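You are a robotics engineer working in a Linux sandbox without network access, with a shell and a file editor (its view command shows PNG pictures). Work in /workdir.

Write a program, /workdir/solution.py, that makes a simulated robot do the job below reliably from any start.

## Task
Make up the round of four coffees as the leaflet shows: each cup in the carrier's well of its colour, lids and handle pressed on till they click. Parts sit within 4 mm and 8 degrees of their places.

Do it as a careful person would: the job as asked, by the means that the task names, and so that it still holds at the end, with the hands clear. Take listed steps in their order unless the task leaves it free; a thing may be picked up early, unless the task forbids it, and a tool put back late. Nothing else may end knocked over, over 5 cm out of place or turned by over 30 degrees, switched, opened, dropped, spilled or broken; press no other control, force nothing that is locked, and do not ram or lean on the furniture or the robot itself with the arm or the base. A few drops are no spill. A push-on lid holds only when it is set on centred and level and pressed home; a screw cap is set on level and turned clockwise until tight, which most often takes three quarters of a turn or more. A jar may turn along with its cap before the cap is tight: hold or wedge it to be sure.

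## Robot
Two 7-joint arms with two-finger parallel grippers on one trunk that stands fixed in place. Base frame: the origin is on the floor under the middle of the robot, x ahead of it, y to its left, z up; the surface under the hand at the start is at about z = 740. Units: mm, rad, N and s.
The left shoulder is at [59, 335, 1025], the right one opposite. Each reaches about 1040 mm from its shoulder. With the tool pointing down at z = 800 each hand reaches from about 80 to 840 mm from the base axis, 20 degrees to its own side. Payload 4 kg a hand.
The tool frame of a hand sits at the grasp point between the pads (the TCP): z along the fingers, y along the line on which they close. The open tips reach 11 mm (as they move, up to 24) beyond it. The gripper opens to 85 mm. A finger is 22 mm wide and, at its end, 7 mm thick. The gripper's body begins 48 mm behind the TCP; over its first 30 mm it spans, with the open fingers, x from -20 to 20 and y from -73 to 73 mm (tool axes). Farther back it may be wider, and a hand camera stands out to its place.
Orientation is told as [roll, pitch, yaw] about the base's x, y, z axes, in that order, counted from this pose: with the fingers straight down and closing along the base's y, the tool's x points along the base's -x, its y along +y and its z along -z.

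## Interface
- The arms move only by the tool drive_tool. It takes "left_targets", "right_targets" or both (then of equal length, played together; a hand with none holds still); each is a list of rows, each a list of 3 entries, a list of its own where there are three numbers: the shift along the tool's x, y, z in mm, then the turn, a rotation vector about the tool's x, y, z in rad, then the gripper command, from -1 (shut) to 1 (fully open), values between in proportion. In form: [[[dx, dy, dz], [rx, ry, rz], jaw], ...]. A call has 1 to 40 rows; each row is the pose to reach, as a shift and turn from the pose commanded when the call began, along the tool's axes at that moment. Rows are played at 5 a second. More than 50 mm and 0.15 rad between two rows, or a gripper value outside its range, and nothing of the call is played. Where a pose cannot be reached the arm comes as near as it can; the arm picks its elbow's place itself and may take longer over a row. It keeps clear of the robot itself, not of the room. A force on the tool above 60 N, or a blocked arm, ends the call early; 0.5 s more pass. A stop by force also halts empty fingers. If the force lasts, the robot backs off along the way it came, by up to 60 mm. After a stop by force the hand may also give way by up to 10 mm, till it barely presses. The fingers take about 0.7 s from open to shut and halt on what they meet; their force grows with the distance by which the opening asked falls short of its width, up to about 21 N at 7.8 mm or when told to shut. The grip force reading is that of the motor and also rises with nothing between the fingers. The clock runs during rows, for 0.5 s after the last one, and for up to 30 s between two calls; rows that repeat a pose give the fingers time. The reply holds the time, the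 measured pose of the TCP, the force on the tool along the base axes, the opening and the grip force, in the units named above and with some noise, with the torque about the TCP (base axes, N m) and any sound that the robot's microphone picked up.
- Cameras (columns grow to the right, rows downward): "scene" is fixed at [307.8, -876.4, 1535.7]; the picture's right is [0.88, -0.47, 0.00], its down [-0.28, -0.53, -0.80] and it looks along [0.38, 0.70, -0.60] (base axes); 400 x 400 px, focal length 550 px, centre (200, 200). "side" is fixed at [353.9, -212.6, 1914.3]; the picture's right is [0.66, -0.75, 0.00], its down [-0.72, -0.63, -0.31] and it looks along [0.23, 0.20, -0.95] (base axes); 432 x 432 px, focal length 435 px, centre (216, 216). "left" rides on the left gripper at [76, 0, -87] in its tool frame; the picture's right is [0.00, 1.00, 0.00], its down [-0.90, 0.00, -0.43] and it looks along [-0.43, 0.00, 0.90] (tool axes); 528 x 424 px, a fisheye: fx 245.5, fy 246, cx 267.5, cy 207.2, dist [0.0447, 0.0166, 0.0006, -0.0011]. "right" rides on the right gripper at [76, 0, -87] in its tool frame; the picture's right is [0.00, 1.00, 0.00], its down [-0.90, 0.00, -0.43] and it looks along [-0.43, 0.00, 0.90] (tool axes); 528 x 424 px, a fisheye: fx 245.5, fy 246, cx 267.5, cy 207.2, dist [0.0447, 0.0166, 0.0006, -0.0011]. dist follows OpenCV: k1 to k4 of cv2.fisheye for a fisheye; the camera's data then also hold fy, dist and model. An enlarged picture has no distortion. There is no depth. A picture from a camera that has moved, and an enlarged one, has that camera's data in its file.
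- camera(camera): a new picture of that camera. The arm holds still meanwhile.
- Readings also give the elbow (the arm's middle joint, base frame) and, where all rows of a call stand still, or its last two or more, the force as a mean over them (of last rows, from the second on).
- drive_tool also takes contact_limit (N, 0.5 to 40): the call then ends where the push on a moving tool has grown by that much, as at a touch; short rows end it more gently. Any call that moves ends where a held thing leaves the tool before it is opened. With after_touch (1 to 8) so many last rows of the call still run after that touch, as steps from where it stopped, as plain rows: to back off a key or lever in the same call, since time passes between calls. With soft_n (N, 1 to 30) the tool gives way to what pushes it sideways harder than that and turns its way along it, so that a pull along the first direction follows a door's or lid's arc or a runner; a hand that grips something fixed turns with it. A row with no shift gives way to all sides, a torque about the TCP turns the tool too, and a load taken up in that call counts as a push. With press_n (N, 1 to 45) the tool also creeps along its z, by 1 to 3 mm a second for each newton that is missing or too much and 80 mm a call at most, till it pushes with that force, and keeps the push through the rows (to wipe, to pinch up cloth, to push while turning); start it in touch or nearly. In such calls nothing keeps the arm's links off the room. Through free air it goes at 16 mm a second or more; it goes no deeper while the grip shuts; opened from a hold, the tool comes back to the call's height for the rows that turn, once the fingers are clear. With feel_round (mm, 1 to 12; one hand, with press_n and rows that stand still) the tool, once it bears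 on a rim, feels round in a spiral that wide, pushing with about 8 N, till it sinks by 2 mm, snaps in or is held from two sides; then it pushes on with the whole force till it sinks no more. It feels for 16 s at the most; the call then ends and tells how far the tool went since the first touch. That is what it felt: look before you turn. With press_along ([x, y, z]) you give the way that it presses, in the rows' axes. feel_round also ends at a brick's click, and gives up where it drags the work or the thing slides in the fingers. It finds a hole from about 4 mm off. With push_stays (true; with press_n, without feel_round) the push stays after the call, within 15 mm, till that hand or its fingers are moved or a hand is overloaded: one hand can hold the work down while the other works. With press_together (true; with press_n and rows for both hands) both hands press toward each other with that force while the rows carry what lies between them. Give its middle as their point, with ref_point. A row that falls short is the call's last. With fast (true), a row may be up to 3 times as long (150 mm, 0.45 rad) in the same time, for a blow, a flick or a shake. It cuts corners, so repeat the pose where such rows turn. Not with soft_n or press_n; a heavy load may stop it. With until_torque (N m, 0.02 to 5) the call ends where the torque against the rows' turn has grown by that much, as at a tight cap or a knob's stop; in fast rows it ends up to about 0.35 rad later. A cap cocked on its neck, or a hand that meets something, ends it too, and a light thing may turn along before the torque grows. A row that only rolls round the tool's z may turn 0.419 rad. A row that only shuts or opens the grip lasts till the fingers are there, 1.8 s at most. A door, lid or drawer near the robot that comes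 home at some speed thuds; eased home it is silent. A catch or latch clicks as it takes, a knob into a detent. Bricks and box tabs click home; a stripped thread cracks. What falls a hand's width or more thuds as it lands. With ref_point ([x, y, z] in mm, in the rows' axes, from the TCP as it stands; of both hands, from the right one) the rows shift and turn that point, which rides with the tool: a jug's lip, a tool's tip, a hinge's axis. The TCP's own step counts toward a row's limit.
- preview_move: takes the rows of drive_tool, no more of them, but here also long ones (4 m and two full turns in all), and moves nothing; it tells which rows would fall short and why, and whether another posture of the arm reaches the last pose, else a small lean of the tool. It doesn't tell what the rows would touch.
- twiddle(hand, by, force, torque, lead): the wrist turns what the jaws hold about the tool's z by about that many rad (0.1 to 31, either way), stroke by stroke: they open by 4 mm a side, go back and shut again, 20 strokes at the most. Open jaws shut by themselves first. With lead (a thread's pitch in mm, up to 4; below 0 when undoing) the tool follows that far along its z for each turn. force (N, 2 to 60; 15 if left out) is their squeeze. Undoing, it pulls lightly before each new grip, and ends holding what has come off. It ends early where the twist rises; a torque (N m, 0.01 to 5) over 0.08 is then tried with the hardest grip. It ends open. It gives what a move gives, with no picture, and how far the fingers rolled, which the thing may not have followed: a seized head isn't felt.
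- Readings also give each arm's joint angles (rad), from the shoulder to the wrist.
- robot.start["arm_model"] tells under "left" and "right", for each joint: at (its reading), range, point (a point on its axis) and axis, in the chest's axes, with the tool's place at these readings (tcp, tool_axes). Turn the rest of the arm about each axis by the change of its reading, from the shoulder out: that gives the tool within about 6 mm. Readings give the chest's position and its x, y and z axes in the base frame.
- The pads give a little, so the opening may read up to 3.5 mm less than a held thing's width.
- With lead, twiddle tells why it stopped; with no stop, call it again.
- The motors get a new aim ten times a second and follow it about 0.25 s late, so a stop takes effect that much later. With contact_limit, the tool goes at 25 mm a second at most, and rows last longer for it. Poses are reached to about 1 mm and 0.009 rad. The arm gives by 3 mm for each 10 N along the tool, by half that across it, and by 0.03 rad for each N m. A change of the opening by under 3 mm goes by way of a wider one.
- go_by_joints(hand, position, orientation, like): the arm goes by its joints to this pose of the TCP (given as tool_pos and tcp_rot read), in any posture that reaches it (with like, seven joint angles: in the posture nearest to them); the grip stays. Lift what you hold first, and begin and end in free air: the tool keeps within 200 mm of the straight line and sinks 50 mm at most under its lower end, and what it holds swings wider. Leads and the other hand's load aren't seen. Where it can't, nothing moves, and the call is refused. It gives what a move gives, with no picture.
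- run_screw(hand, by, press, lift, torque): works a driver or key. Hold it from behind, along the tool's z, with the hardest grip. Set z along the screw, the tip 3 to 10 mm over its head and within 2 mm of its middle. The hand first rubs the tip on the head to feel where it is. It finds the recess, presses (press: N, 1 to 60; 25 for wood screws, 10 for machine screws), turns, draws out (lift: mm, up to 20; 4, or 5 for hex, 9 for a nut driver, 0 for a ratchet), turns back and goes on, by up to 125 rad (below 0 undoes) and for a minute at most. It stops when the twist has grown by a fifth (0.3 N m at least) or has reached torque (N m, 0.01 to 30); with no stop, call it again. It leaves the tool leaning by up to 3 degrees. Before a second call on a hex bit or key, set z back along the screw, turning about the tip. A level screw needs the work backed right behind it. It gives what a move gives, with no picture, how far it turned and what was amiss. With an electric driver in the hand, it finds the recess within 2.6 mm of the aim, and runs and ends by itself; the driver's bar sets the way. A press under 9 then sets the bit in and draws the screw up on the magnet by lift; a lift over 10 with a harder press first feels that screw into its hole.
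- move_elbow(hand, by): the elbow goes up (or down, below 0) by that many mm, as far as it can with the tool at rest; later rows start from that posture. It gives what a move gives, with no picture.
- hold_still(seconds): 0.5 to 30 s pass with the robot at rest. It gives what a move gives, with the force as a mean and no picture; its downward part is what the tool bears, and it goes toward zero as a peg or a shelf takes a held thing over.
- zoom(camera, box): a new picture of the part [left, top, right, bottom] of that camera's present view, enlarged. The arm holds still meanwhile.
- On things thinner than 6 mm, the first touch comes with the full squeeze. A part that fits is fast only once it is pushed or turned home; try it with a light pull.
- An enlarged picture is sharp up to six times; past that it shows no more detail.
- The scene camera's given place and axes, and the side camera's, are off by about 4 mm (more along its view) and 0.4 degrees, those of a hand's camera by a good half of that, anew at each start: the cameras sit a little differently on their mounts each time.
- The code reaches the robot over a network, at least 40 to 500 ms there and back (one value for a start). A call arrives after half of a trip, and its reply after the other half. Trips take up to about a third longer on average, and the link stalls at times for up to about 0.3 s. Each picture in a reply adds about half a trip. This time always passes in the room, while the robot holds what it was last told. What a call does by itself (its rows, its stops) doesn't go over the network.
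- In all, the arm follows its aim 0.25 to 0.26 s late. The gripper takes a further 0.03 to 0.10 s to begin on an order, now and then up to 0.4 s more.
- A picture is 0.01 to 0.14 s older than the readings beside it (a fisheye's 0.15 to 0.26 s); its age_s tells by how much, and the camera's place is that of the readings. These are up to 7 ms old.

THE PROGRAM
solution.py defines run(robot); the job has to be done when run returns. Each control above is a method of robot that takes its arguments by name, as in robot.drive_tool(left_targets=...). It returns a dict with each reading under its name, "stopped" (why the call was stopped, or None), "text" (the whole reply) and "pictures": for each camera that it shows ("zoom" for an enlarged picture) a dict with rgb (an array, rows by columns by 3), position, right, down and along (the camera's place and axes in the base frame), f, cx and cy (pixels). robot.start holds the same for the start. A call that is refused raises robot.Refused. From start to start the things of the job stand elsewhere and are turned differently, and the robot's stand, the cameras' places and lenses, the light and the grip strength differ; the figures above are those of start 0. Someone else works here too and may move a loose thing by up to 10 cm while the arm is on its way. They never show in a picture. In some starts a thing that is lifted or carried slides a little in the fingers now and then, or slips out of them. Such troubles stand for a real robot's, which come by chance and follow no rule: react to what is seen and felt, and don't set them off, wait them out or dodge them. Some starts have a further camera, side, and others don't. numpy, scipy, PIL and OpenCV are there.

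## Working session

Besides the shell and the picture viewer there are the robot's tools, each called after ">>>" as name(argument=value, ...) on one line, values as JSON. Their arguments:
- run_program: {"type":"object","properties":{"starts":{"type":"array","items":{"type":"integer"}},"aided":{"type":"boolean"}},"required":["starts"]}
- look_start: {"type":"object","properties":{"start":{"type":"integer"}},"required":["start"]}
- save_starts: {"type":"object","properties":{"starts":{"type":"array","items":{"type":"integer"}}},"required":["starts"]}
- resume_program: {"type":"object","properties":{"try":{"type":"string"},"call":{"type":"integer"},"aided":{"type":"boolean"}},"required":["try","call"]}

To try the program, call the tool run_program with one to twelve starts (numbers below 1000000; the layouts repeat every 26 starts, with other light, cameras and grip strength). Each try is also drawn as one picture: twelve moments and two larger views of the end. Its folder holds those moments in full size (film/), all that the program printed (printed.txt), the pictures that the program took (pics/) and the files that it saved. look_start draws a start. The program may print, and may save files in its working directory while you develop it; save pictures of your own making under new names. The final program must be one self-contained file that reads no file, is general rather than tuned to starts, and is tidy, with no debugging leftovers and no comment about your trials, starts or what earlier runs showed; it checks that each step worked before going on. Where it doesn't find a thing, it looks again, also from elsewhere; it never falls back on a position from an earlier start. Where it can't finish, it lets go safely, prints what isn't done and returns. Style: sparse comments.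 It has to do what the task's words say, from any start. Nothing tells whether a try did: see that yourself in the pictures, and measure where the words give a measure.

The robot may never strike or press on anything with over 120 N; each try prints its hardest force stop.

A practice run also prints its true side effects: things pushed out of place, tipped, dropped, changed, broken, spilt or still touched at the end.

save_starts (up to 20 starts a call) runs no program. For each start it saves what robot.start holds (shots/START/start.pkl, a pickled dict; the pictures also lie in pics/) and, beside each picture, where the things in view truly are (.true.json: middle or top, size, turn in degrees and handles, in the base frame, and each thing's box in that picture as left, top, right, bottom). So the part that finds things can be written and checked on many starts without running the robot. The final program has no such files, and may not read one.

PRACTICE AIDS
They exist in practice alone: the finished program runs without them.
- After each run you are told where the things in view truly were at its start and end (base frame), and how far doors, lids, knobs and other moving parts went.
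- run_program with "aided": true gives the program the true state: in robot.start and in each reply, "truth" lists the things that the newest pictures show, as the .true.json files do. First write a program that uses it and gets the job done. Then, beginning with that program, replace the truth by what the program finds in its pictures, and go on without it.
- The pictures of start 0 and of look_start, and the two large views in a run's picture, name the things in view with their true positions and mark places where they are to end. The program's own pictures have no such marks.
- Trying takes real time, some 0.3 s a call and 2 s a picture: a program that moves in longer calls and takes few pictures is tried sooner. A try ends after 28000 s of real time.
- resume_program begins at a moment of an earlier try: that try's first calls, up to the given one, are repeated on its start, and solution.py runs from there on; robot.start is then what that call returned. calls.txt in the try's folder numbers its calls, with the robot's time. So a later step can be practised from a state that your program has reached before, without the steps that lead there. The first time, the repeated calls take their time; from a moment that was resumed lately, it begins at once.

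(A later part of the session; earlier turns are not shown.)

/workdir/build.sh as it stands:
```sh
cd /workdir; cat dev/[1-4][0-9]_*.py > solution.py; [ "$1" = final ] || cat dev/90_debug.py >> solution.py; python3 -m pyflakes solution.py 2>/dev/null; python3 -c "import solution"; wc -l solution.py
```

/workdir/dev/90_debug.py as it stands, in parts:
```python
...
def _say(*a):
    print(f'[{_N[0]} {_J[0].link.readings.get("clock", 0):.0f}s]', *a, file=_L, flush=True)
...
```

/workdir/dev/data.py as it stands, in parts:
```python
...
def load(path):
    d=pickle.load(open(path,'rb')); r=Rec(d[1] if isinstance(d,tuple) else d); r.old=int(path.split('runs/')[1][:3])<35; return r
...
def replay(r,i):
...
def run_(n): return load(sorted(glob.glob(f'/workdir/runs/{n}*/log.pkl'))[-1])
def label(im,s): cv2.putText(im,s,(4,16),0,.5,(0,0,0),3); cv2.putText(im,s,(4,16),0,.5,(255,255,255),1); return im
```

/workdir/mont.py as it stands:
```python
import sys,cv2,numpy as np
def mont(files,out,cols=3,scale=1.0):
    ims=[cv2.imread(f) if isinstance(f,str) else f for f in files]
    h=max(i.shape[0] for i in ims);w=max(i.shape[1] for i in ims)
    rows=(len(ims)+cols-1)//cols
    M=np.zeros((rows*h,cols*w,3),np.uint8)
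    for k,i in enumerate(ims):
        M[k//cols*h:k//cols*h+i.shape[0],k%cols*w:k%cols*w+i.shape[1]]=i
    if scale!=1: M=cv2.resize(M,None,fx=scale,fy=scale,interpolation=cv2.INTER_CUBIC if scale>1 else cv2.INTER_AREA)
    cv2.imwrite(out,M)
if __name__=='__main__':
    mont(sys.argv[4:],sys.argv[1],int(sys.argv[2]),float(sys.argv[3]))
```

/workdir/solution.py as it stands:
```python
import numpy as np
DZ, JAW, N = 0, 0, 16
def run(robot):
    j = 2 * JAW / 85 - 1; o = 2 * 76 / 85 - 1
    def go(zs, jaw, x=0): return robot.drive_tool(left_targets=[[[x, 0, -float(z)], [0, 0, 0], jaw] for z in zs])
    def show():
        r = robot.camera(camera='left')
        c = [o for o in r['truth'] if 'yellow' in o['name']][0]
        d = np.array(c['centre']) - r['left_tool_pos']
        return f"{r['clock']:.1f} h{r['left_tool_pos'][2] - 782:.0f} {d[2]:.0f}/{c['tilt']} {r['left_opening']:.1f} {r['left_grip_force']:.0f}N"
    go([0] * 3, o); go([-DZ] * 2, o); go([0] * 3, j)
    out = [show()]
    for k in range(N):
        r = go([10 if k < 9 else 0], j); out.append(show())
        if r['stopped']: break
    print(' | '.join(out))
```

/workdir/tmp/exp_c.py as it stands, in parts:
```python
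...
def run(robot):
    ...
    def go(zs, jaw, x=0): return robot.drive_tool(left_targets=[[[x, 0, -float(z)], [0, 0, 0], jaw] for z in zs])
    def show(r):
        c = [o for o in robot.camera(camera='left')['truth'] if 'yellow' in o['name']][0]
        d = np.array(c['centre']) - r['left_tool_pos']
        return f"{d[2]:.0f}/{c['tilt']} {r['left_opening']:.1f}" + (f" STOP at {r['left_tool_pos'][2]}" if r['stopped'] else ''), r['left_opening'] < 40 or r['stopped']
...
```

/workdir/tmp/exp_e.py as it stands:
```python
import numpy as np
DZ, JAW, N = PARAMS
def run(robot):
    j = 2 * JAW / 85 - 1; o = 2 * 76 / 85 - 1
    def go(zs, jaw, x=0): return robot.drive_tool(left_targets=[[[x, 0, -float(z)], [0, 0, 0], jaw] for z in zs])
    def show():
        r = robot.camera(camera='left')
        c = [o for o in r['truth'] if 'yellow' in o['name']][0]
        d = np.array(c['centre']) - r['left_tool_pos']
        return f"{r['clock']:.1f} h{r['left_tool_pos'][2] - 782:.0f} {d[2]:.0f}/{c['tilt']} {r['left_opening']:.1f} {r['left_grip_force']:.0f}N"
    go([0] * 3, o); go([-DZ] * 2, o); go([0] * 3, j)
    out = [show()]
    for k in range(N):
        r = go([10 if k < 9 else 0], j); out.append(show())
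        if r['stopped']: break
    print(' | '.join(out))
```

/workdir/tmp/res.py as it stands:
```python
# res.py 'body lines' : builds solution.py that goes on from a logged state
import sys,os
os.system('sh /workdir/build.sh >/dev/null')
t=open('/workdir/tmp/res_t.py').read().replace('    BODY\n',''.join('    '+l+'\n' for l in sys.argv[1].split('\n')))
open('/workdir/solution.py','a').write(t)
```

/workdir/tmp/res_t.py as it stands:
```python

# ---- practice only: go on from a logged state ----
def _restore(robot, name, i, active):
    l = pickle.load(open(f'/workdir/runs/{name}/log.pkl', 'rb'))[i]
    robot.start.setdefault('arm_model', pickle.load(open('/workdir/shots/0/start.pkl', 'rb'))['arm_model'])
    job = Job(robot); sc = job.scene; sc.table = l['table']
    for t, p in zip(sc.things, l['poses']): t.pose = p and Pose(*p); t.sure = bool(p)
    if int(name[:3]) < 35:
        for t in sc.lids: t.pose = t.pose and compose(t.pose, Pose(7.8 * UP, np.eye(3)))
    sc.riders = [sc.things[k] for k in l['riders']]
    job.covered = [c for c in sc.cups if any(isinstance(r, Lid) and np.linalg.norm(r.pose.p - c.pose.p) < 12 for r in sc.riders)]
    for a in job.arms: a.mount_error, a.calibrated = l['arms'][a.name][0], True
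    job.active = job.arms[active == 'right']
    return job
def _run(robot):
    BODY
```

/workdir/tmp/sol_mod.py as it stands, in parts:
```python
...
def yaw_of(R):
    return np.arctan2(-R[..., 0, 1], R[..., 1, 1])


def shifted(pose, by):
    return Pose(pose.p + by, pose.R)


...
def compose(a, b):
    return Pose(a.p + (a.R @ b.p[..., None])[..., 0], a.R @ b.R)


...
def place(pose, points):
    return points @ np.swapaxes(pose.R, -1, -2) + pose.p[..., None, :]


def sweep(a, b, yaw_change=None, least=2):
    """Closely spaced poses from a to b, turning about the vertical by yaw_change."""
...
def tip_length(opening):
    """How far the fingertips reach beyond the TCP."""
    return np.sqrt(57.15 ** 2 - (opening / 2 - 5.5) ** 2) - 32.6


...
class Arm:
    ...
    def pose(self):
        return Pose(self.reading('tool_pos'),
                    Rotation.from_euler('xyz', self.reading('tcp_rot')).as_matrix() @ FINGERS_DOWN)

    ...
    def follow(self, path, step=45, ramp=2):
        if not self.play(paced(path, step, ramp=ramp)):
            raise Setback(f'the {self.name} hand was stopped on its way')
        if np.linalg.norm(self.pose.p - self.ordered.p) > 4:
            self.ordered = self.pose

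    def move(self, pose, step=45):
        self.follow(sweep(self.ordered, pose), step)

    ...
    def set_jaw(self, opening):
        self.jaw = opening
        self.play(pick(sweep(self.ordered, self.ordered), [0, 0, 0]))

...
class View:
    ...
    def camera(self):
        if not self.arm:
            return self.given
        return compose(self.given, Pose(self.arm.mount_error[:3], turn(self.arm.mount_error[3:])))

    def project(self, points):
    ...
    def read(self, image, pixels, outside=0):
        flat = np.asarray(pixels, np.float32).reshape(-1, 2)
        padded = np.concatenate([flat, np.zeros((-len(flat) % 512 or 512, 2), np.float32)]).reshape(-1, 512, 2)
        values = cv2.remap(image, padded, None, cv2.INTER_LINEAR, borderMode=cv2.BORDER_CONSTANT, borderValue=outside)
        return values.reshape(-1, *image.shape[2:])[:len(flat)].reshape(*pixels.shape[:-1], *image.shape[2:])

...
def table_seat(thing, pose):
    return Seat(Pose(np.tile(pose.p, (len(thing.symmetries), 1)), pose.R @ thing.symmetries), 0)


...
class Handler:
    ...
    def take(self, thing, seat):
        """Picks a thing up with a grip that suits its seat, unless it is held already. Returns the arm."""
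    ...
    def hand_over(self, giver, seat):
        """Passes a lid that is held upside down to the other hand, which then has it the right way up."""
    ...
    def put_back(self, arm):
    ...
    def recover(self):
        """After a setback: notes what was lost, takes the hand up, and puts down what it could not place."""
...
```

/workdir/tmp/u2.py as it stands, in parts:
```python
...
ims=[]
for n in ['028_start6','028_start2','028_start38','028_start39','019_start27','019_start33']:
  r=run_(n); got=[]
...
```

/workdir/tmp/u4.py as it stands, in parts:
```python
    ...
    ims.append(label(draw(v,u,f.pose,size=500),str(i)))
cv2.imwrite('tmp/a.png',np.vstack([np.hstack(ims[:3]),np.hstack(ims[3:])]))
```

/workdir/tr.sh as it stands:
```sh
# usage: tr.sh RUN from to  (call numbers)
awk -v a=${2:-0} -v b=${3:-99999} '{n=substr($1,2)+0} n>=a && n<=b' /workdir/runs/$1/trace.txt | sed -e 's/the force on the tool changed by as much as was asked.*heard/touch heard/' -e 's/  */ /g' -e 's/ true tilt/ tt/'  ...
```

```bash
cd /workdir && python3 - <<'E'
s=open('tmp/exp_e.py').read()
s=s.replace("def show():\n        r = robot.camera(camera='left')\n        c = [o for o in r['truth']","def show(r):\n        c = [o for o in robot.camera(camera='left')['truth']").replace("go([0] * 3, j)\n    out = [show()]","out = [show(go([0] * 3, j))]").replace("show())","show(r))")
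open('tmp/exp_e.py','w').write(s)
E
sed 's/PARAMS/0, 0, 16/' tmp/exp_e.py > solution.py
```

```text
(no output)
```

>>> resume_program(try="043_start2", call=232, aided=true)

```text
start 2: the program ran to its end; ended at 474 s after 36 calls; force stops 0; side effects: round cup yellow is still touched; picture: runs/046_start2/film.png
truly, at the start (base frame, mm): cup carrier middle [598.0, 7.0, 755.0], turned -90.0 degrees; red espresso cup middle [479.0, 148.0, 767.0], turned -17.0 degrees; green espresso cup middle [744.0, 101.0, 767.0], turned 105.0 degrees; blue espresso cup middle [437.0, 16.0, 767.0], turned -154.0 degrees; yellow espresso cup middle [506.0, 399.0, 767.0], turned 178.0 degrees; espresso lid middle [788.0, -326.0, 748.0], turned 104.0 degrees; espresso lid middle [530.0, -361.0, 748.0], turned -1.0 degrees; espresso lid middle [741.0, -131.0, 748.0], turned 175.0 degrees; espresso lid middle [613.0, -188.0, 748.0], turned 141.0 degrees; carrier handle middle [445.0, -182.0, 748.0], turned -22.0 degrees
truly, at the end (base frame, mm): cup carrier middle [598.0, 7.0, 755.0], turned -90.0 degrees; red espresso cup middle [643.0, 54.0, 774.0], turned -25.0 degrees; green espresso cup middle [645.0, -38.0, 774.0], turned 92.0 degrees; blue espresso cup middle [553.0, 53.0, 774.0], turned -142.0 degrees; yellow espresso cup middle [506.0, 399.0, 857.0], turned -178.0 degrees; espresso lid middle [788.0, -326.0, 748.0], turned 104.0 degrees; espresso lid middle [530.0, -361.0, 748.0], turned -1.0 degrees; espresso lid middle [741.0, -131.0, 748.0], turned 175.0 degrees; espresso lid middle [613.0, -188.0, 748.0], turned 141.0 degrees; carrier handle middle [445.0, -182.0, 748.0], turned -22.0 degrees; ring burr middle [525.0, -825.0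, 751.0], turned -90.0 degrees
448.2 h0 -15/0 49.2 43N | 449.8 h10 -15/0 49.2 43N | 451.4 h21 -15/0 49.2 42N | 452.9 h30 -14/0 49.2 43N | 454.5 h41 -15/0 49.2 43N | 456.1 h51 -15/0 49.2 43N | 457.8 h60 -14/0 49.2 43N | 459.3 h71 -15/0 49.2 43N | 460.9 h81 -15/0 49.2 43N | 462.6 h91 -16/0 49.2 43N | 464.2 h90 -15/0 49.2 43N | 465.8 h90 -15/0 49.2 43N | 467.4 h90 -15/0 49.2 44N | 468.9 h90 -15/0 49.2 43N | 470.6 h90 -15/0 49.2 43N | 472.2 h90 -15/0 49.2 43N | 473.7 h90 -15/0 49.2 43N
```

```bash
cd /workdir && for r in 031_start6 032_start6 033_start11 034_start11; do echo == $r; W=170 sh tr.sh $r | grep -E "jaw|hold|left the tool"; done; echo; W=170 sh tr.sh 017_start11 200 210 | grep -E "jaw|hold|left the tool"; W=170 sh tr.sh 016_start6 345 360 | grep -E "jaw|hold|left the tool"; grep -h "hold" runs/018_start18/trace.txt runs/019_start33/trace.txt | grep " lid" | sed -n '4,6p;16,18p' | cut -c1-150
```

```text
== 031_start6
[12 272s] jaw 0 -> 56.2 grip 29.3 (925.1 -266.5 762.7) F (0.5 0.3 0.7)
[15 276s] hold sup 1.00/68 (-7.6 -0.4 23.4) open 56.2 lid (934.9 -259.7 844.1) tilt 0.0 ERR (-0.1 0.3 0.1) tt 0 yaw -168.0
[17 280s]  row 12 (right hand): the held thing left the tool; the commanded pose is now the measured one  (708.5 -102.8 856.3) F (-1.4 3.3 -1.0) open 0.0
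== 032_start6
[11 271s] jaw 53.5 -> 56.2 grip 8.5 (924.4 -266.8 762.9) F (0.4 0.3 0.2)
[14 275s] hold sup 1.00/69 (-6.8 -0.6 23.4) open 56.2 lid (934.0 -259.1 843.6) tilt 0.0 ERR (-0.0 -0.1 0.6) tt 0 yaw -168.0
[18 281s] hold sup 0.70/0 (-6.8 -0.6 23.4) open 56.2 lid (700.6 2.5 844.0) tilt 0.1 ERR (-0.4 -0.5 -0.0) tt 0 yaw -123.0
[24 287s] hold sup 1.00/70 (-6.6 -0.5 23.1) open 56.2 lid (710.2 57.8 817.7) tilt 0.1 ERR (-0.8 -0.2 0.7) tt 0 yaw -123.0
== 033_start11
[14 293s] jaw 0 -> 57.4 grip 30.2 (853.5 -370.1 763.9) F (1.9 -0.1 2.6)
[17 298s] hold sup 0.98/81 (-5.0 -0.6 24.3) open 57.4 lid (855.0 -370.3 841.8) tilt 0.1 ERR (-0.0 0.7 -1.2) tt 0 yaw 125.0
[19 300s]  row 8 (right hand): the held thing left the tool; the commanded pose is now the measured one heard: thud (768.1 -251.7 858.8) F (-0.5 2.0 0.4) open 0.0
== 034_start11
[14 293s] jaw 53.5 -> 57.8 grip 11.0 (854.7 -370.4 763.3) F (0.9 -0.7 2.2)
[17 298s] hold sup 0.98/81 (-5.6 -0.7 23.7) open 57.8 lid (855.4 -369.7 841.4) tilt 0.1 ERR (0.4 0.3 -0.6) tt 0 yaw 125.0
[21 304s] hold sup 0.97/81 (-5.8 -0.7 23.8) open 57.8 lid (578.4 36.8 841.7) tilt 0.3 ERR (-0.6 0.8 -1.3) tt 0 yaw 159.0
[27 311s] hold sup 0.74/0 (-5.8 -0.7 23.8) open 57.8 lid (624.7 68.0 817.3) tilt 0.2 ERR (-0.3 0.0 -0.7) tt 0 yaw 159.0

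[204 297s] jaw 0 -> 57.5 grip 30.8 (854.2 -370.6 763.7) F (0.5 -0.7 1.4)
[207 301s] hold sup 0.97/81 (-5.2 -0.4 22.6) open 57.5 lid (854.4 -369.6 843.8) tilt 0.1 ERR (0.4 0.4 -1.2) tt 3 yaw 126.0
[209 304s]  row 8 (right hand): the held thing left the tool; the commanded pose is now the measured one heard: thud (768.4 -242.5 856.2) F (0.9 2.2 -0.1) open 0.0
[354 453s] jaw 0 -> 56.8 grip 30.0 (672.8 -206.2 760.1) F (0.1 0.0 -0.2)
[357 456s] hold sup 1.00/69 (0.0 -0.2 19.7) open 56.8 lid (672.1 -205.1 844.4) tilt 0.3 ERR (0.1 0.9 0.4) tt 0 yaw -9.0
[359 459s]  row 8 (right hand): the held thing left the tool; the commanded pose is now the measured one heard: thud (632.9 -76.6 856.4) F (-1.2 1.0 0.2) open 0.0
[233 309s]       hold sup 0.99/71 (0.0 -0.1 21.3) open 56.9 lid (725.4 -222.7 842.6) tilt 0.0 ERR (0.4 0.3 -0.4) true tilt 0 yaw 81.0
[237 313s]       hold sup 0.90/64 (0.2 -0.0 15.2) open 56.4 lid (605.7 -63.5 849.3) tilt 0.2 ERR (0.7 -0.5 0.3) true tilt 1 yaw 90.0
[243 319s]       hold sup 0.79/0 (0.2 -0.0 15.2) open 56.4 lid (655.7 -84.5 817.4) tilt 0.2 ERR (0.7 -0.5 0.4) true tilt 1 yaw 90.0
[238 341s]       hold sup 1.00/52 (-0.2 0.3 20.0) open 56.6 lid (703.2 -356.7 842.2) tilt 0.0 ERR (0.2 -0.7 -0.8) true tilt 0 yaw -55.0
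[242 346s]       hold sup 0.98/54 (-0.2 0.3 15.7) open 56.3 lid (536.2 -92.2 847.9) tilt 0.1 ERR (0.2 -0.2 -0.1) true tilt 0 yaw -22.0
[248 353s]       hold sup 0.87/63 (1.0 0.8 14.4) open 56.3 lid (576.1 -52.5 818.8) tilt 0.1 ERR (1.1 0.5 0.8) true tilt 0 yaw -22.0
```

```bash
cd /workdir && cat > tmp/cyc.sh <<'E'
# cyc.sh DEPTHS N
python3 /workdir/tmp/res.py "robot.start.setdefault('arm_model', pickle.load(open('/workdir/shots/0/start.pkl', 'rb'))['arm_model'])
job = Job(robot); arm = job.arms[0]; R = arm.pose.R; R = aim(yaw_of(R)); out = {}
def cup():
    c = [o for o in robot.camera(camera='left')['truth'] if 'yellow' in o['name']][0]
    return np.array(c['centre']), c['tilt']
c, t = cup(); floor = c[2]
try:
  for k in range($2):
    depth = ($1,)[k % len(($1,))]
    arm.jaw = 76
    arm.move(Pose(np.array([*c[:2], floor + 27 - depth]), R), 10); arm.set_jaw(0); z0 = arm.pose.p[2]
    try:
        arm.follow(sweep(arm.ordered, shifted(arm.ordered, 95 * UP)), 8, 3)
        for s in (1, -1): arm.follow(sweep(arm.ordered, shifted(arm.ordered, s * np.array([0, -150., 0]))), 30, 3)
    except Setback: pass
    c, t = cup(); d = c[2] - arm.pose.p[2] - (floor - z0)
    out.setdefault(depth, []).append('.' if abs(d) < 2.5 and t < 3 else f' {d:.0f}/{t} ')
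    if t > 20: break
    if arm.opening > 40: arm.move(shifted(arm.ordered, (floor + 0.5 - c[2]) * UP), 20)
    else: arm.set_jaw(76); arm.move(Pose(np.array([*c[:2], arm.ordered.p[2]]), R))
    arm.set_jaw(76)
finally:
  for d, o in out.items(): print(d, len(o), ''.join(o))"
E
sh tmp/cyc.sh 12,8 70
```

```text
(no output)
```

>>> resume_program(try="036_start2", call=158, aided=true)

```text
start 2: the program ran to its end; ended at 1406 s after 560 calls; force stops 0; side effects: none; picture: runs/047_start2/film.png
truly, at the start (base frame, mm): cup carrier middle [598.0, 7.0, 755.0], turned -90.0 degrees; red espresso cup middle [479.0, 148.0, 767.0], turned -17.0 degrees; green espresso cup middle [744.0, 101.0, 767.0], turned 105.0 degrees; blue espresso cup middle [437.0, 16.0, 767.0], turned -154.0 degrees; yellow espresso cup middle [506.0, 399.0, 767.0], turned 178.0 degrees; espresso lid middle [788.0, -326.0, 748.0], turned 104.0 degrees; espresso lid middle [530.0, -361.0, 748.0], turned -1.0 degrees; espresso lid middle [741.0, -131.0, 748.0], turned 175.0 degrees; espresso lid middle [613.0, -188.0, 748.0], turned 141.0 degrees; carrier handle middle [445.0, -182.0, 748.0], turned -22.0 degrees
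truly, at the end (base frame, mm): cup carrier middle [598.0, 7.0, 755.0], turned -90.0 degrees; red espresso cup middle [643.0, 54.0, 774.0], turned -25.0 degrees; green espresso cup middle [645.0, -38.0, 774.0], turned 92.0 degrees; blue espresso cup middle [553.0, 53.0, 774.0], turned -142.0 degrees; yellow espresso cup middle [475.0, 415.0, 767.0], turned -178.0 degrees; espresso lid middle [788.0, -326.0, 748.0], turned 104.0 degrees; espresso lid middle [530.0, -361.0, 748.0], turned -1.0 degrees; espresso lid middle [741.0, -131.0, 748.0], turned 175.0 degrees; espresso lid middle [613.0, -188.0, 748.0], turned 141.0 degrees; carrier handle middle [445.0, -182.0, 748.0], turned -22.0 degrees; ring burr middle [525.0, -825.0, 751.0], turned -90.0 degrees
12 35  -58/0 ... 10/2  1/4 . 9/1 ... 6/3 ........... 2/4 ...... 1/3 .. -5/0 .
8 35  -7/1  2/4 ..... 2/4 ....... -6/0 .. 2/4  1/3  2/4  -5/1 ..... 2/4 .......
```

```bash
cd /workdir && export PYTHONPATH=dev:tmp:$PYTHONPATH OMP_NUM_THREADS=1 OPENBLAS_NUM_THREADS=1; cat > tmp/g2.py <<'E'
from data import *
ims=[]
for n,i in (('028_start2',32),('028_start30',32),('019_start27',32)):
    r=run_(n)
    while r.log[i]['arms'][r.log[i]['cam']][1] is None: i+=1
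    sc,a,v=replay(r,i); k=3
    im=cv2.resize((255*(v.rgb/255)**.6).astype(np.uint8)[...,::-1],None,fx=k,fy=k,interpolation=cv2.INTER_CUBIC)
    for s in (-1,1):
        tip=tip_length(51)
        pts=np.array([[11,s*25.5,tip],[11,s*25.5,tip-37.5],[-11,s*25.5,tip-37.5],[-11,s*25.5,tip],[11,s*25.5,tip]])
        px=((v.project(place(v.tool,pts))+.5)*k).astype(np.int32); cv2.polylines(im,[px],False,(0,255,0),1)
    ims.append(label(im[130*k:400*k,180*k:355*k].copy(),f'{n} {i} {a.opening}'))
cv2.imwrite('tmp/a.png',np.hstack(ims))
E
python3 tmp/g2.py
```

```text
(no output)
```

View /workdir/tmp/a.png

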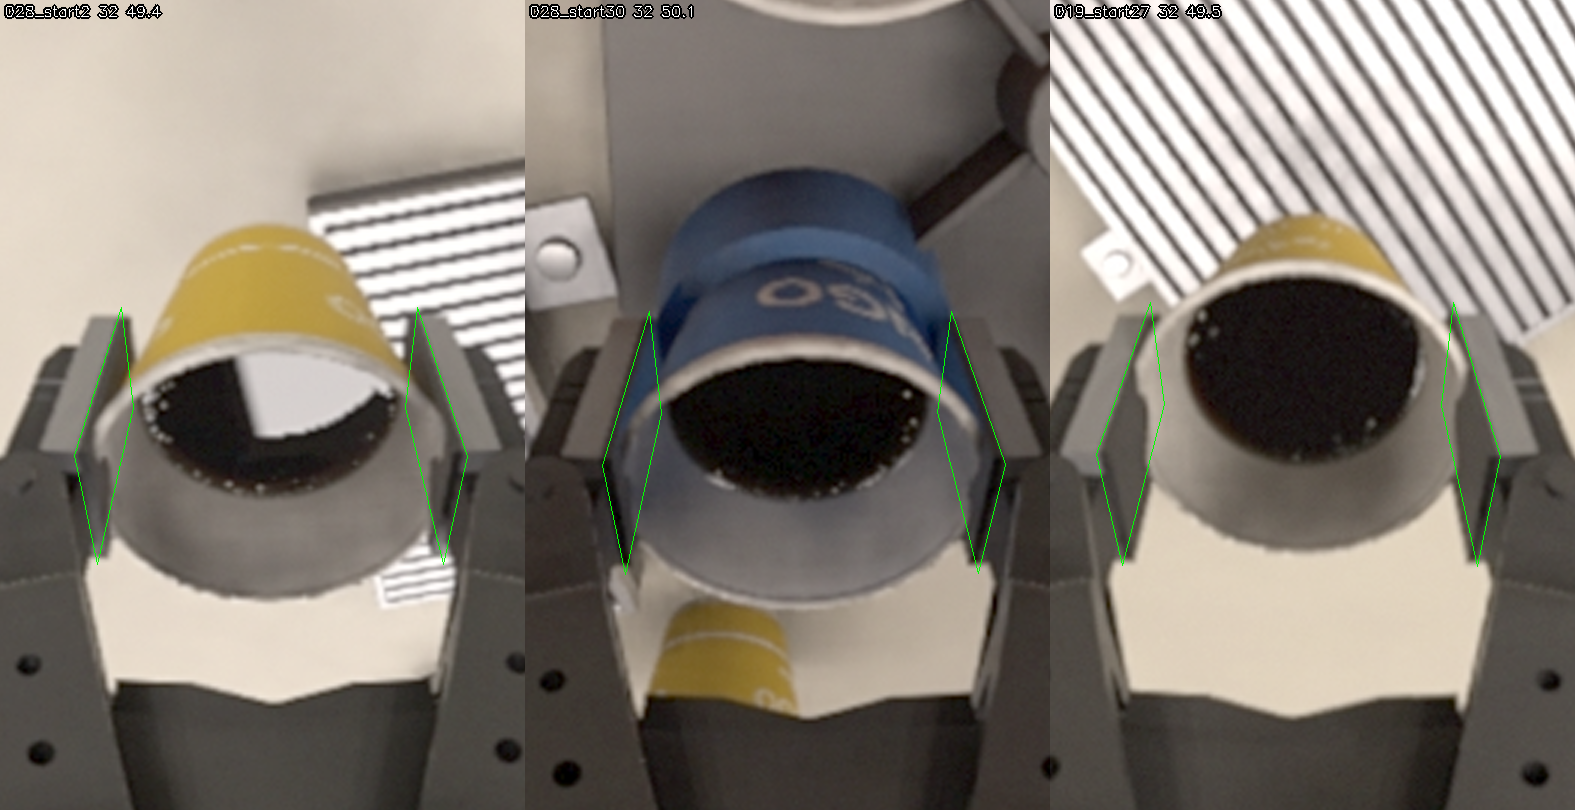

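```bash
cd /workdir && cat > tmp/flip_t.py <<'E'

# ---- practice only: turns lids upside down before they are needed ----
_cover = Job.cover; _done = []
def _flip_first(job):
    if not _done:
        _done.append(1)
        for lid in sorted(job.scene.lids, key=lambda l: np.linalg.norm(l.pose.p[:2] - [500, 300]))[:2]:
            try:
                arm = job.take(lid, table_seat(lid, lid.pose))
                arm.hold = compose(arm.hold, Pose(np.zeros(3), Lid.overturns[0]))
                job.hand_over(arm, table_seat(lid, arm.taken_from))
                job.put_back(job.active)
            except Setback as e:
                print('harness:', e); job.recover()
        _say('==== flipped')
    return _cover(job)
Job.cover = _flip_first
E
sh build.sh && cat tmp/flip_t.py >> solution.py
```

```text
1638 solution.py
```

>>> run_program(starts=[42,43,44], aided=true)

```text
start 42: the program ran to its end; ended at 721 s after 489 calls; force stops 0; side effects: round lid2 is still touched; picture: runs/048_start42/film.png
truly, at the start (base frame, mm): cup carrier middle [632.0, 2.0, 755.0], turned 2.0 degrees; red espresso cup middle [468.0, 133.0, 767.0], turned 168.0 degrees; green espresso cup middle [768.0, 195.0, 767.0], turned 92.0 degrees; blue espresso cup middle [571.0, 292.0, 785.0], turned 139.0 degrees; yellow espresso cup middle [457.0, 261.0, 767.0], turned 17.0 degrees; espresso lid middle [460.0, -80.0, 748.0], turned -22.0 degrees; espresso lid middle [640.0, -362.0, 748.0], turned -175.0 degrees; espresso lid middle [756.0, -315.0, 748.0], turned 114.0 degrees; espresso lid middle [530.0, -368.0, 748.0], turned 106.0 degrees; carrier handle middle [651.0, -173.0, 748.0], turned 19.0 degrees
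truly, at the end (base frame, mm): cup carrier middle [632.0, 2.0, 755.0], turned 2.0 degrees; red espresso cup middle [586.0, 46.0, 774.0], turned 157.0 degrees; green espresso cup middle [676.0, 50.0, 774.0], turned 81.0 degrees; blue espresso cup middle [589.0, -47.0, 774.0], turned 108.0 degrees; yellow espresso cup middle [681.0, -43.0, 774.0], turned -17.0 degrees; espresso lid middle [459.0, -81.0, 748.0], turned -35.0 degrees; espresso lid middle [640.0, -362.0, 748.0], turned -175.0 degrees; espresso lid middle [592.0, -48.0, 842.0], turned -159.0 degrees; espresso lid middle [530.0, -368.0, 748.0], turned 106.0 degrees; carrier handle middle [651.0, -173.0, 748.0], turned 19.0 degrees; leaflet middle [913.0, 22.0, 873.0], turned -90.0 degrees; ring burr middle [525.0, -825.0, 751.0], turned -90.0 degrees
harness: the lid cannot be placed with this grip
Trying again: the lid did not go into its place.
Trying again: the lid did not go into its place.
Trying again: the lid cannot be placed with this grip.
Trying again: the lid did not go into its place.
Trying again: the lid did not go into its place.
Trying again: the lid cannot be placed with this grip.
Trying again: the lid did not go into its place.
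Trying again: the lid did not go into its place.
Giving up: the lid cannot be placed with this grip.
Trying again: the lid cannot be placed with this grip.
Trying again: the lid cannot be placed with this grip.
Trying again: the lid cannot be placed with this grip.
Trying again: the lid cannot be placed with this grip.
Trying again: the lid cannot be placed with this grip.
Trying again: the lid cannot be placed with this grip.
Trying again: the lid cannot be placed with this grip.
Trying again: the lid cannot be placed with this grip.
Not done: the red cup has no lid pressed on; the green cup has no lid pressed on; the blue cup has no lid pressed on; the yellow cup has no lid pressed on; the handle is not pressed home.

start 43: the program ran to its end; ended at 1200 s after 695 calls; force stops 0; side effects: none; picture: runs/048_start43/film.png
truly, at the start (base frame, mm): cup carrier middle [486.0, 55.0, 755.0], turned 109.0 degrees; red espresso cup middle [744.0, 174.0, 767.0], turned 171.0 degrees; green espresso cup middle [533.0, 415.0, 785.0], turned 11.0 degrees; blue espresso cup middle [640.0, 208.0, 769.0], turned -11.0 degrees; yellow espresso cup middle [596.0, 309.0, 785.0], turned 171.0 degrees; espresso lid middle [697.0, 191.0, 748.0], turned -15.0 degrees; espresso lid middle [824.0, -223.0, 748.0], turned 106.0 degrees; espresso lid middle [720.0, 97.0, 748.0], turned -99.0 degrees; espresso lid middle [713.0, 2.0, 748.0], turned -145.0 degrees; carrier handle middle [582.0, -140.0, 748.0], turned -36.0 degrees
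truly, at the end (base frame, mm): cup carrier middle [487.0, 56.0, 755.0], turned 109.0 degrees; red espresso cup middle [460.0, -4.0, 774.0], turned 146.0 degrees; green espresso cup middle [429.0, 83.0, 774.0], turned -29.0 degrees; blue espresso cup middle [545.0, 26.0, 774.0], turned -36.0 degrees; yellow espresso cup middle [515.0, 115.0, 774.0], turned 144.0 degrees; espresso lid middle [429.0, 83.0, 803.0], turned 33.0 degrees; espresso lid middle [515.0, 115.0, 803.0], turned 139.0 degrees; espresso lid middle [545.0, 26.0, 803.0], turned -155.0 degrees; espresso lid middle [460.0, -4.0, 803.0], turned -157.0 degrees; carrier handle middle [487.0, 56.0, 811.0], turned 109.0 degrees; ring burr middle [525.0, -775.0, 751.0], turned -90.0 degrees
Trying again: the blue cup is not where it was.
Trying again: the blue cup is not where it was.
Trying again: the blue cup is not where it was.
Trying again: the blue cup is not where it was.
Trying again: the left hand met something on its way down.
The round is made up.

start 44: the program ran to its end; ended at 1033 s after 598 calls; force stops 0; side effects: none; picture: runs/048_start44/film.png
truly, at the start (base frame, mm): cup carrier middle [642.0, -19.0, 755.0], turned -33.0 degrees; red espresso cup middle [652.0, 210.0, 785.0], turned 22.0 degrees; green espresso cup middle [767.0, 245.0, 767.0], turned -25.0 degrees; blue espresso cup middle [561.0, 222.0, 785.0], turned 124.0 degrees; yellow espresso cup middle [476.0, 114.0, 767.0], turned -167.0 degrees; espresso lid middle [749.0, -418.0, 748.0], turned -73.0 degrees; espresso lid middle [724.0, -222.0, 748.0], turned 81.0 degrees; espresso lid middle [554.0, -224.0, 748.0], turned 153.0 degrees; espresso lid middle [546.0, -384.0, 748.0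], turned 107.0 degrees; carrier handle middle [415.0, -168.0, 748.0], turned -3.0 degrees
truly, at the end (base frame, mm): cup carrier middle [642.0, -20.0, 755.0], turned -33.0 degrees; red espresso cup middle [628.0, 44.0, 774.0], turned 13.0 degrees; green espresso cup middle [706.0, -7.0, 774.0], turned -43.0 degrees; blue espresso cup middle [577.0, -33.0, 774.0], turned 99.0 degrees; yellow espresso cup middle [656.0, -83.0, 774.0], turned 168.0 degrees; espresso lid middle [656.0, -83.0, 803.0], turned -40.0 degrees; espresso lid middle [628.0, 44.0, 803.0], turned 170.0 degrees; espresso lid middle [706.0, -7.0, 803.0], turned 26.0 degrees; espresso lid middle [577.0, -33.0, 803.0], turned 140.0 degrees; carrier handle middle [642.0, -20.0, 811.0], turned -33.0 degrees
Trying again: the lid of the green cup did not click.
Trying again: the lid did not go into its place.
Trying again: the lid did not go into its place.
The round is made up.
```

```bash
cd /workdir && grep -n "==\|SETBACK" runs/048_start42/trace.txt | sed -n '5,22p' | cut -c1-100; W=170 sh tr.sh 048_start42 178 290 | grep -v "measure\|seated\|pic\|stayed" | cut -c1-150
```

```text
182:[206 324s] == hand_over right  cpu 31
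188:[219 351s] == put_back left cpu 32
203:[243 397s] == hand_over right  cpu 33
209:[256 425s] == put_back left cpu 33
210:[256 425s]   SETBACK the lid cannot be placed with this grip
211:[257 426s] ==== flipped
212:[257 426s] == cover cpu 33
231:[289 471s]   SETBACK the lid did not go into its place
232:[291 474s] == cover cpu 38
251:[330 522s]   SETBACK the lid did not go into its place
252:[332 525s] == put_back left cpu 44
253:[332 525s]   SETBACK the lid cannot be placed with this grip
254:[333 526s] == cover cpu 44
273:[371 572s]   SETBACK the lid did not go into its place
274:[373 575s] == cover cpu 49
293:[408 618s]   SETBACK the lid did not go into its place
294:[410 621s] == put_back left cpu 53
295:[410 621s]   SETBACK the lid cannot be placed with this grip
[178 282s] hold sup 0.88/64 (1.0 -0.2 -13.3) open 49.7 yellow cup (680.3 -44.3 805.2) tilt 0.5 ERR (0.3 0.7 1.2) tt 0 yaw -17.0
[183 290s]  row 12 (right hand): touch  (681.9 -41.2 793.6) F (0.6 -0.2 0.6) open 49.7
[183 290s] inserted (1.2 0.5 6.4)
[185 292s] hold sup 0.84/44 (1.5 -0.2 -14.1) open 49.1 yellow cup (680.5 -41.3 781.0) tilt 0.7 ERR (0.5 0.7 2.0) tt 1 yaw -17.0
[186 294s] jaw 66.0 -> 66.1 grip 0.0 (681.1 -41.2 793.8) F (0.1 0.0 0.8)
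[191 302s] at right (460 -82 850) yaw (124) tilt (0) j (0.5 0.6 -0.1 1.7 0.0 0.8 -1.6)
[203 319s] jaw 0 -> 57.6 grip 37.8 (460.4 -81.1 761.0) F (-0.4 -0.9 2.3)
[206 324s] hold sup 1.00/72 (-1.0 -0.4 13.5) open 57.6 lid (460.8 -80.1 842.0) tilt 0.0 ERR (0.8 -0.1 -1.0) tt 0 yaw -22.0
[206 324s] == hand_over right cpu 31
[208 329s] at right (449 -13 999) yaw (90) tilt (90) j (-0.4 1.0 -0.6 2.0 -1.4 1.1 -0.9)
[210 333s] at left (449 102 1001) yaw (-90) tilt (90) j (-0.1 0.8 0.1 2.0 -1.4 1.7 0.7)
[215 342s] jaw 0 -> 57.1 grip 37.5 (449.6 12.2 1000.3) F (0.3 1.4 0.4)
[216 344s] jaw 73.0 -> 73.3 grip 0.0 (448.3 -14.1 999.5) F (0.0 -0.1 -0.5)
[219 351s] at right (470 -540 1080) yaw (157) tilt (0) j (-0.8 0.4 -0.5 1.3 0.2 1.5 -0.1)
[219 351s] == put_back left cpu 32
[221 357s] at left (460 -81 856) yaw (90) tilt (0) j (0.8 0.8 0.1 1.3 -0.1 1.1 0.8)
[222 362s]  row 22 (left hand): touch  (459.3 -81.4 761.6) F (0.3 -0.1 0.0) open 57.1
[223 364s] jaw 70.0 -> 70.0 grip 0.1 (458.7 -80.2 761.7) F (0.1 -0.3 0.5)
[226 371s] at left (470 540 1080) yaw (-157) tilt (0) j (0.0 0.4 0.8 1.3 -0.3 1.5 0.3)
[228 375s] at right (756 -315 850) yaw (124) tilt (0) j (-0.0 1.2 -0.3 0.5 0.3 1.5 -1.1)
[240 392s] jaw 0 -> 57.6 grip 37.8 (756.1 -315.4 760.1) F (0.7 -0.6 -0.1)
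[243 397s] hold sup 0.98/54 (-0.1 -0.3 12.6) open 57.6 lid (757.3 -314.6 838.3) tilt 0.0 ERR (0.3 -0.6 -0.7) tt 0 yaw 114.0
[243 397s] == hand_over right cpu 33
[246 403s] at right (450 -13 1000) yaw (90) tilt (90) j (-0.6 1.2 -1.1 2.0 -1.2 0.7 -1.0)
[248 407s] at left (450 101 1002) yaw (-90) tilt (90) j (-0.1 0.8 0.2 2.0 -1.4 1.8 0.7)
[252 416s] jaw 0 -> 57.2 grip 37.3 (450.3 11.3 1001.6) F (0.6 -0.1 1.0)
[253 417s] jaw 73.0 -> 73.1 grip 0.0 (449.9 -14.0 1001.2) F (0.8 0.6 0.0)
[256 425s] at right (470 -540 1080) yaw (157) tilt (0) j (-1.1 0.6 -1.1 1.3 0.5 1.6 -0.4)
[256 425s] == put_back left cpu 33
[256 425s] SETBACK the lid cannot be placed with this grip
[257 426s] ==== flipped
[257 426s] == cover cpu 33
[259 432s] at left (576 7 856) yaw (101) tilt (0) j (0.7 0.9 0.3 1.1 -0.2 1.2 0.9)
[261 433s] hold sup 0.01/0 (0.2 0.1 12.9) open 57.2 lid (575.2 6.6 843.0) tilt 0.2 ERR (0.2 -0.4 1.0) tt 179 yaw -159.0
[263 438s] at left (588 -47 856) yaw (101) tilt (0) j (0.7 1.0 0.3 0.9 -0.2 1.3 0.9)
[267 443s] hold sup 0.17/0 (0.2 0.1 12.9) open 57.2 lid (587.5 -47.8 817.7) tilt 0.2 ERR (-0.5 -0.8 0.7) tt 179 yaw -159.0
[270 449s]  row 4 (left hand): touch  (588.0 -46.9 823.0) F (-0.4 1.1 -0.3) open 57.2
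[275 455s]  row 3 (left hand): touch  (588.1 -45.9 822.9) F (-0.3 0.4 0.8) open 57.2
[278 458s]  row 3 (left hand): touch  (588.4 -48.5 823.0) F (-0.1 -0.2 1.0) open 57.2
[282 463s]  row 4 (left hand): touch  (587.1 -47.2 823.1) F (-0.4 1.0 0.4) open 57.2
[288 470s]  row 4 (left hand): touch  (590.1 -46.3 822.8) F (-0.3 0.7 1.5) open 57.2
[289 471s] SETBACK the lid did not go into its place
```

```bash
cd /workdir && grep -n "SETBACK" runs/048_start43/trace.txt | cut -c1-100; grep -B3 -A22 -m1 "== serve blue" runs/048_start43/trace.txt | cut -c1-170; grep "blue cup" runs/048_start43/trace.txt | grep "measure True\|hold\|find" | cut -c1-150 | head -30; grep -B8 -A3 "met something" runs/048_start43/trace.txt | cut -c1-200
```

```text
176:[158 264s]   SETBACK the blue cup is not where it was
245:[208 348s]   SETBACK the blue cup is not where it was
278:[238 396s]   SETBACK the blue cup is not where it was
344:[289 479s]   SETBACK the blue cup is not where it was
543:[553 957s]   SETBACK the left hand met something on its way down
[130 219s]   pic 24 left
[130 219s]       measure True sup 0.88/469 carrier (486.1 55.6 755.5) tilt 0.0 yaw 109.4 ERR (0.1 0.6 0.5) true tilt 0 yaw 109.0
[130 219s]       measure True sup 0.91/113 green cup (428.6 84.7 773.5) tilt 0.0 ERR (-0.4 0.7 -0.5) true tilt 0 yaw -30.0
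[130 219s] == serve blue cup cpu 26
[132 223s]   at left (575 209 1027) yaw (166) tilt (14) j (0.6 0.4 0.6 1.5 -0.3 1.1 0.3)
[134 224s]   pic 25 left
[134 224s]       find blue cup False 
[136 227s]   at left (516 232 1027) yaw (167) tilt (14) j (0.7 0.2 0.6 1.7 -0.2 1.0 0.2)
[138 228s]   pic 26 left
[138 228s]       measure False sup 0.03/125 blue cup (565.0 -15.0 767.0) tilt 0.0 ERR (-75.0 -223.0 -2.0)!! true tilt 6 yaw -11.0
[138 228s]       find blue cup False 
[140 232s]   at left (735 284 1027) yaw (176) tilt (14) j (0.3 0.8 0.6 0.9 -0.5 1.3 0.2)
[142 233s]   pic 27 left
[142 233s]       find blue cup False 
[144 237s]   at left (470 540 1080) yaw (-157) tilt (0) j (0.0 0.4 0.8 1.3 -0.3 1.5 0.4)
[146 242s]   at right (661 -35 1027) yaw (-153) tilt (14) j (0.2 0.8 -0.6 0.9 0.4 1.3 -0.2)
[148 244s]   pic 28 right
[148 244s]       measure True sup 0.48/138 blue cup (641.2 209.2 767.0) tilt 0.0 ERR (1.2 1.2 -2.0) true tilt 6 yaw -11.0
[148 244s]       find blue cup True (641.2 209.2 794.0)
[150 250s]   at right (470 -540 1080) yaw (157) tilt (0) j (-0.7 0.4 -0.4 1.3 0.2 1.5 -0.1)
[152 254s]   at left (641 209 849) yaw (169) tilt (0) j (0.4 0.9 0.5 1.2 -0.4 1.1 0.3)
[154 255s]   pic 29 left
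[154 255s]       measure True sup 0.48/131 blue cup (640.2 207.3 767.0) tilt 0.0 ERR (0.2 -0.7 -2.0) true tilt 6 yaw -11.0
[154 255s]       measure True sup 1.00/90 lid (713.2 3.0 747.8) tilt 0.0 ERR (0.2 1.0 -0.2) true tilt 0 yaw -145.0
[154 255s]       measure True sup 0.98/98 lid (719.9 97.5 747.8) tilt 0.0 ERR (-0.1 0.5 -0.2) true tilt 0 yaw -99.0
[154 255s]       measure True sup 1.00/77 lid (696.4 190.6 747.8) tilt 0.0 ERR (-0.6 -0.4 -0.2) true tilt 0 yaw -15.0
[17 29s]       measure True sup 0.46/139 blue cup (642.5 208.0 767.0) tilt 0.0 ERR (2.5 -0.0 -2.0)!! true tilt 6 yaw -11.0
[17 29s]       find blue cup True (642.5 208.0 794.0)
[75 130s]       measure True sup 0.48/146 blue cup (628.1 196.2 784.0) tilt 0.0 ERR (-11.9 -11.8 15.0)!! true tilt 6 yaw -11.0
[113 188s]       find blue cup False 
[134 224s]       find blue cup False 
[138 228s]       find blue cup False 
[142 233s]       find blue cup False 
[148 244s]       measure True sup 0.48/138 blue cup (641.2 209.2 767.0) tilt 0.0 ERR (1.2 1.2 -2.0) true tilt 6 yaw -11.0
[148 244s]       find blue cup True (641.2 209.2 794.0)
[154 255s]       measure True sup 0.48/131 blue cup (640.2 207.3 767.0) tilt 0.0 ERR (0.2 -0.7 -2.0) true tilt 6 yaw -11.0
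[158 264s]       find blue cup False 
[164 274s]       find blue cup False 
[168 278s]       find blue cup False 
[172 283s]       find blue cup False 
[178 294s]       find blue cup False 
[184 305s]       find blue cup False 
[188 312s]       find blue cup False 
[194 323s]       find blue cup False 
[198 330s]       measure True sup 0.53/110 blue cup (636.8 211.2 767.0) tilt 0.0 ERR (-3.2 3.2 -2.0)!! true tilt 6 yaw -11.0
[198 330s]       find blue cup True (636.8 211.2 794.0)
[204 340s]       measure True sup 0.54/129 blue cup (640.4 207.3 767.0) tilt 0.0 ERR (0.4 -0.7 -2.0) true tilt 6 yaw -11.0
[208 348s]       find blue cup False 
[214 359s]       find blue cup False 
[218 363s]       find blue cup False 
[222 368s]       find blue cup False 
[228 377s]       measure True sup 0.47/138 blue cup (641.3 208.7 767.0) tilt 0.0 ERR (1.3 0.7 -2.0) true tilt 6 yaw -11.0
[228 377s]       find blue cup True (641.3 208.7 794.0)
[234 388s]       measure True sup 0.53/128 blue cup (640.3 207.3 767.0) tilt 0.0 ERR (0.3 -0.7 -2.0) true tilt 6 yaw -11.0
[238 396s]       find blue cup False 
[245 408s]       find blue cup False 
[544 937s]   jaw 70.0 -> 70.5 grip 0.1 (544.2 25.6 814.4) F (-0.4 -0.5 -0.1)
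[544 937s] == cover cpu 97
[547 944s]   at right (470 -540 1080) yaw (157) tilt (0) j (-0.3 0.4 0.3 1.3 -0.1 1.5 0.2)
[549 948s]   at left (698 189 850) yaw (-158) tilt (0) j (0.2 1.0 -0.1 0.9 0.1 1.3 -0.6)
[551 950s]   pic 91 left
[551 950s]       measure True sup 0.96/92 lid (699.1 189.4 747.8) tilt 180.0 ERR (1.1 -0.6 -0.2) true tilt 180 yaw 25.0
[551 950s]       measure True sup 0.87/89 lid (714.0 2.8 747.8) tilt 0.0 ERR (1.0 0.8 -0.2) true tilt 0 yaw -145.0
[553 957s]     drive_tool stopped: stopped in row 18 (left hand): the force on the tool changed by as much as was asked; the commanded pose now l heard: None (698.8 189.2 773.1) F (-0.4 -0.4 0.5) open
[553 957s]   SETBACK the left hand met something on its way down
[555 960s] == cover cpu 97
[557 964s]   at left (714 4 852) yaw (112) tilt (9) j (0.3 1.2 -0.4 0.6 0.3 1.3 0.7)
[559 966s]   pic 92 left
```

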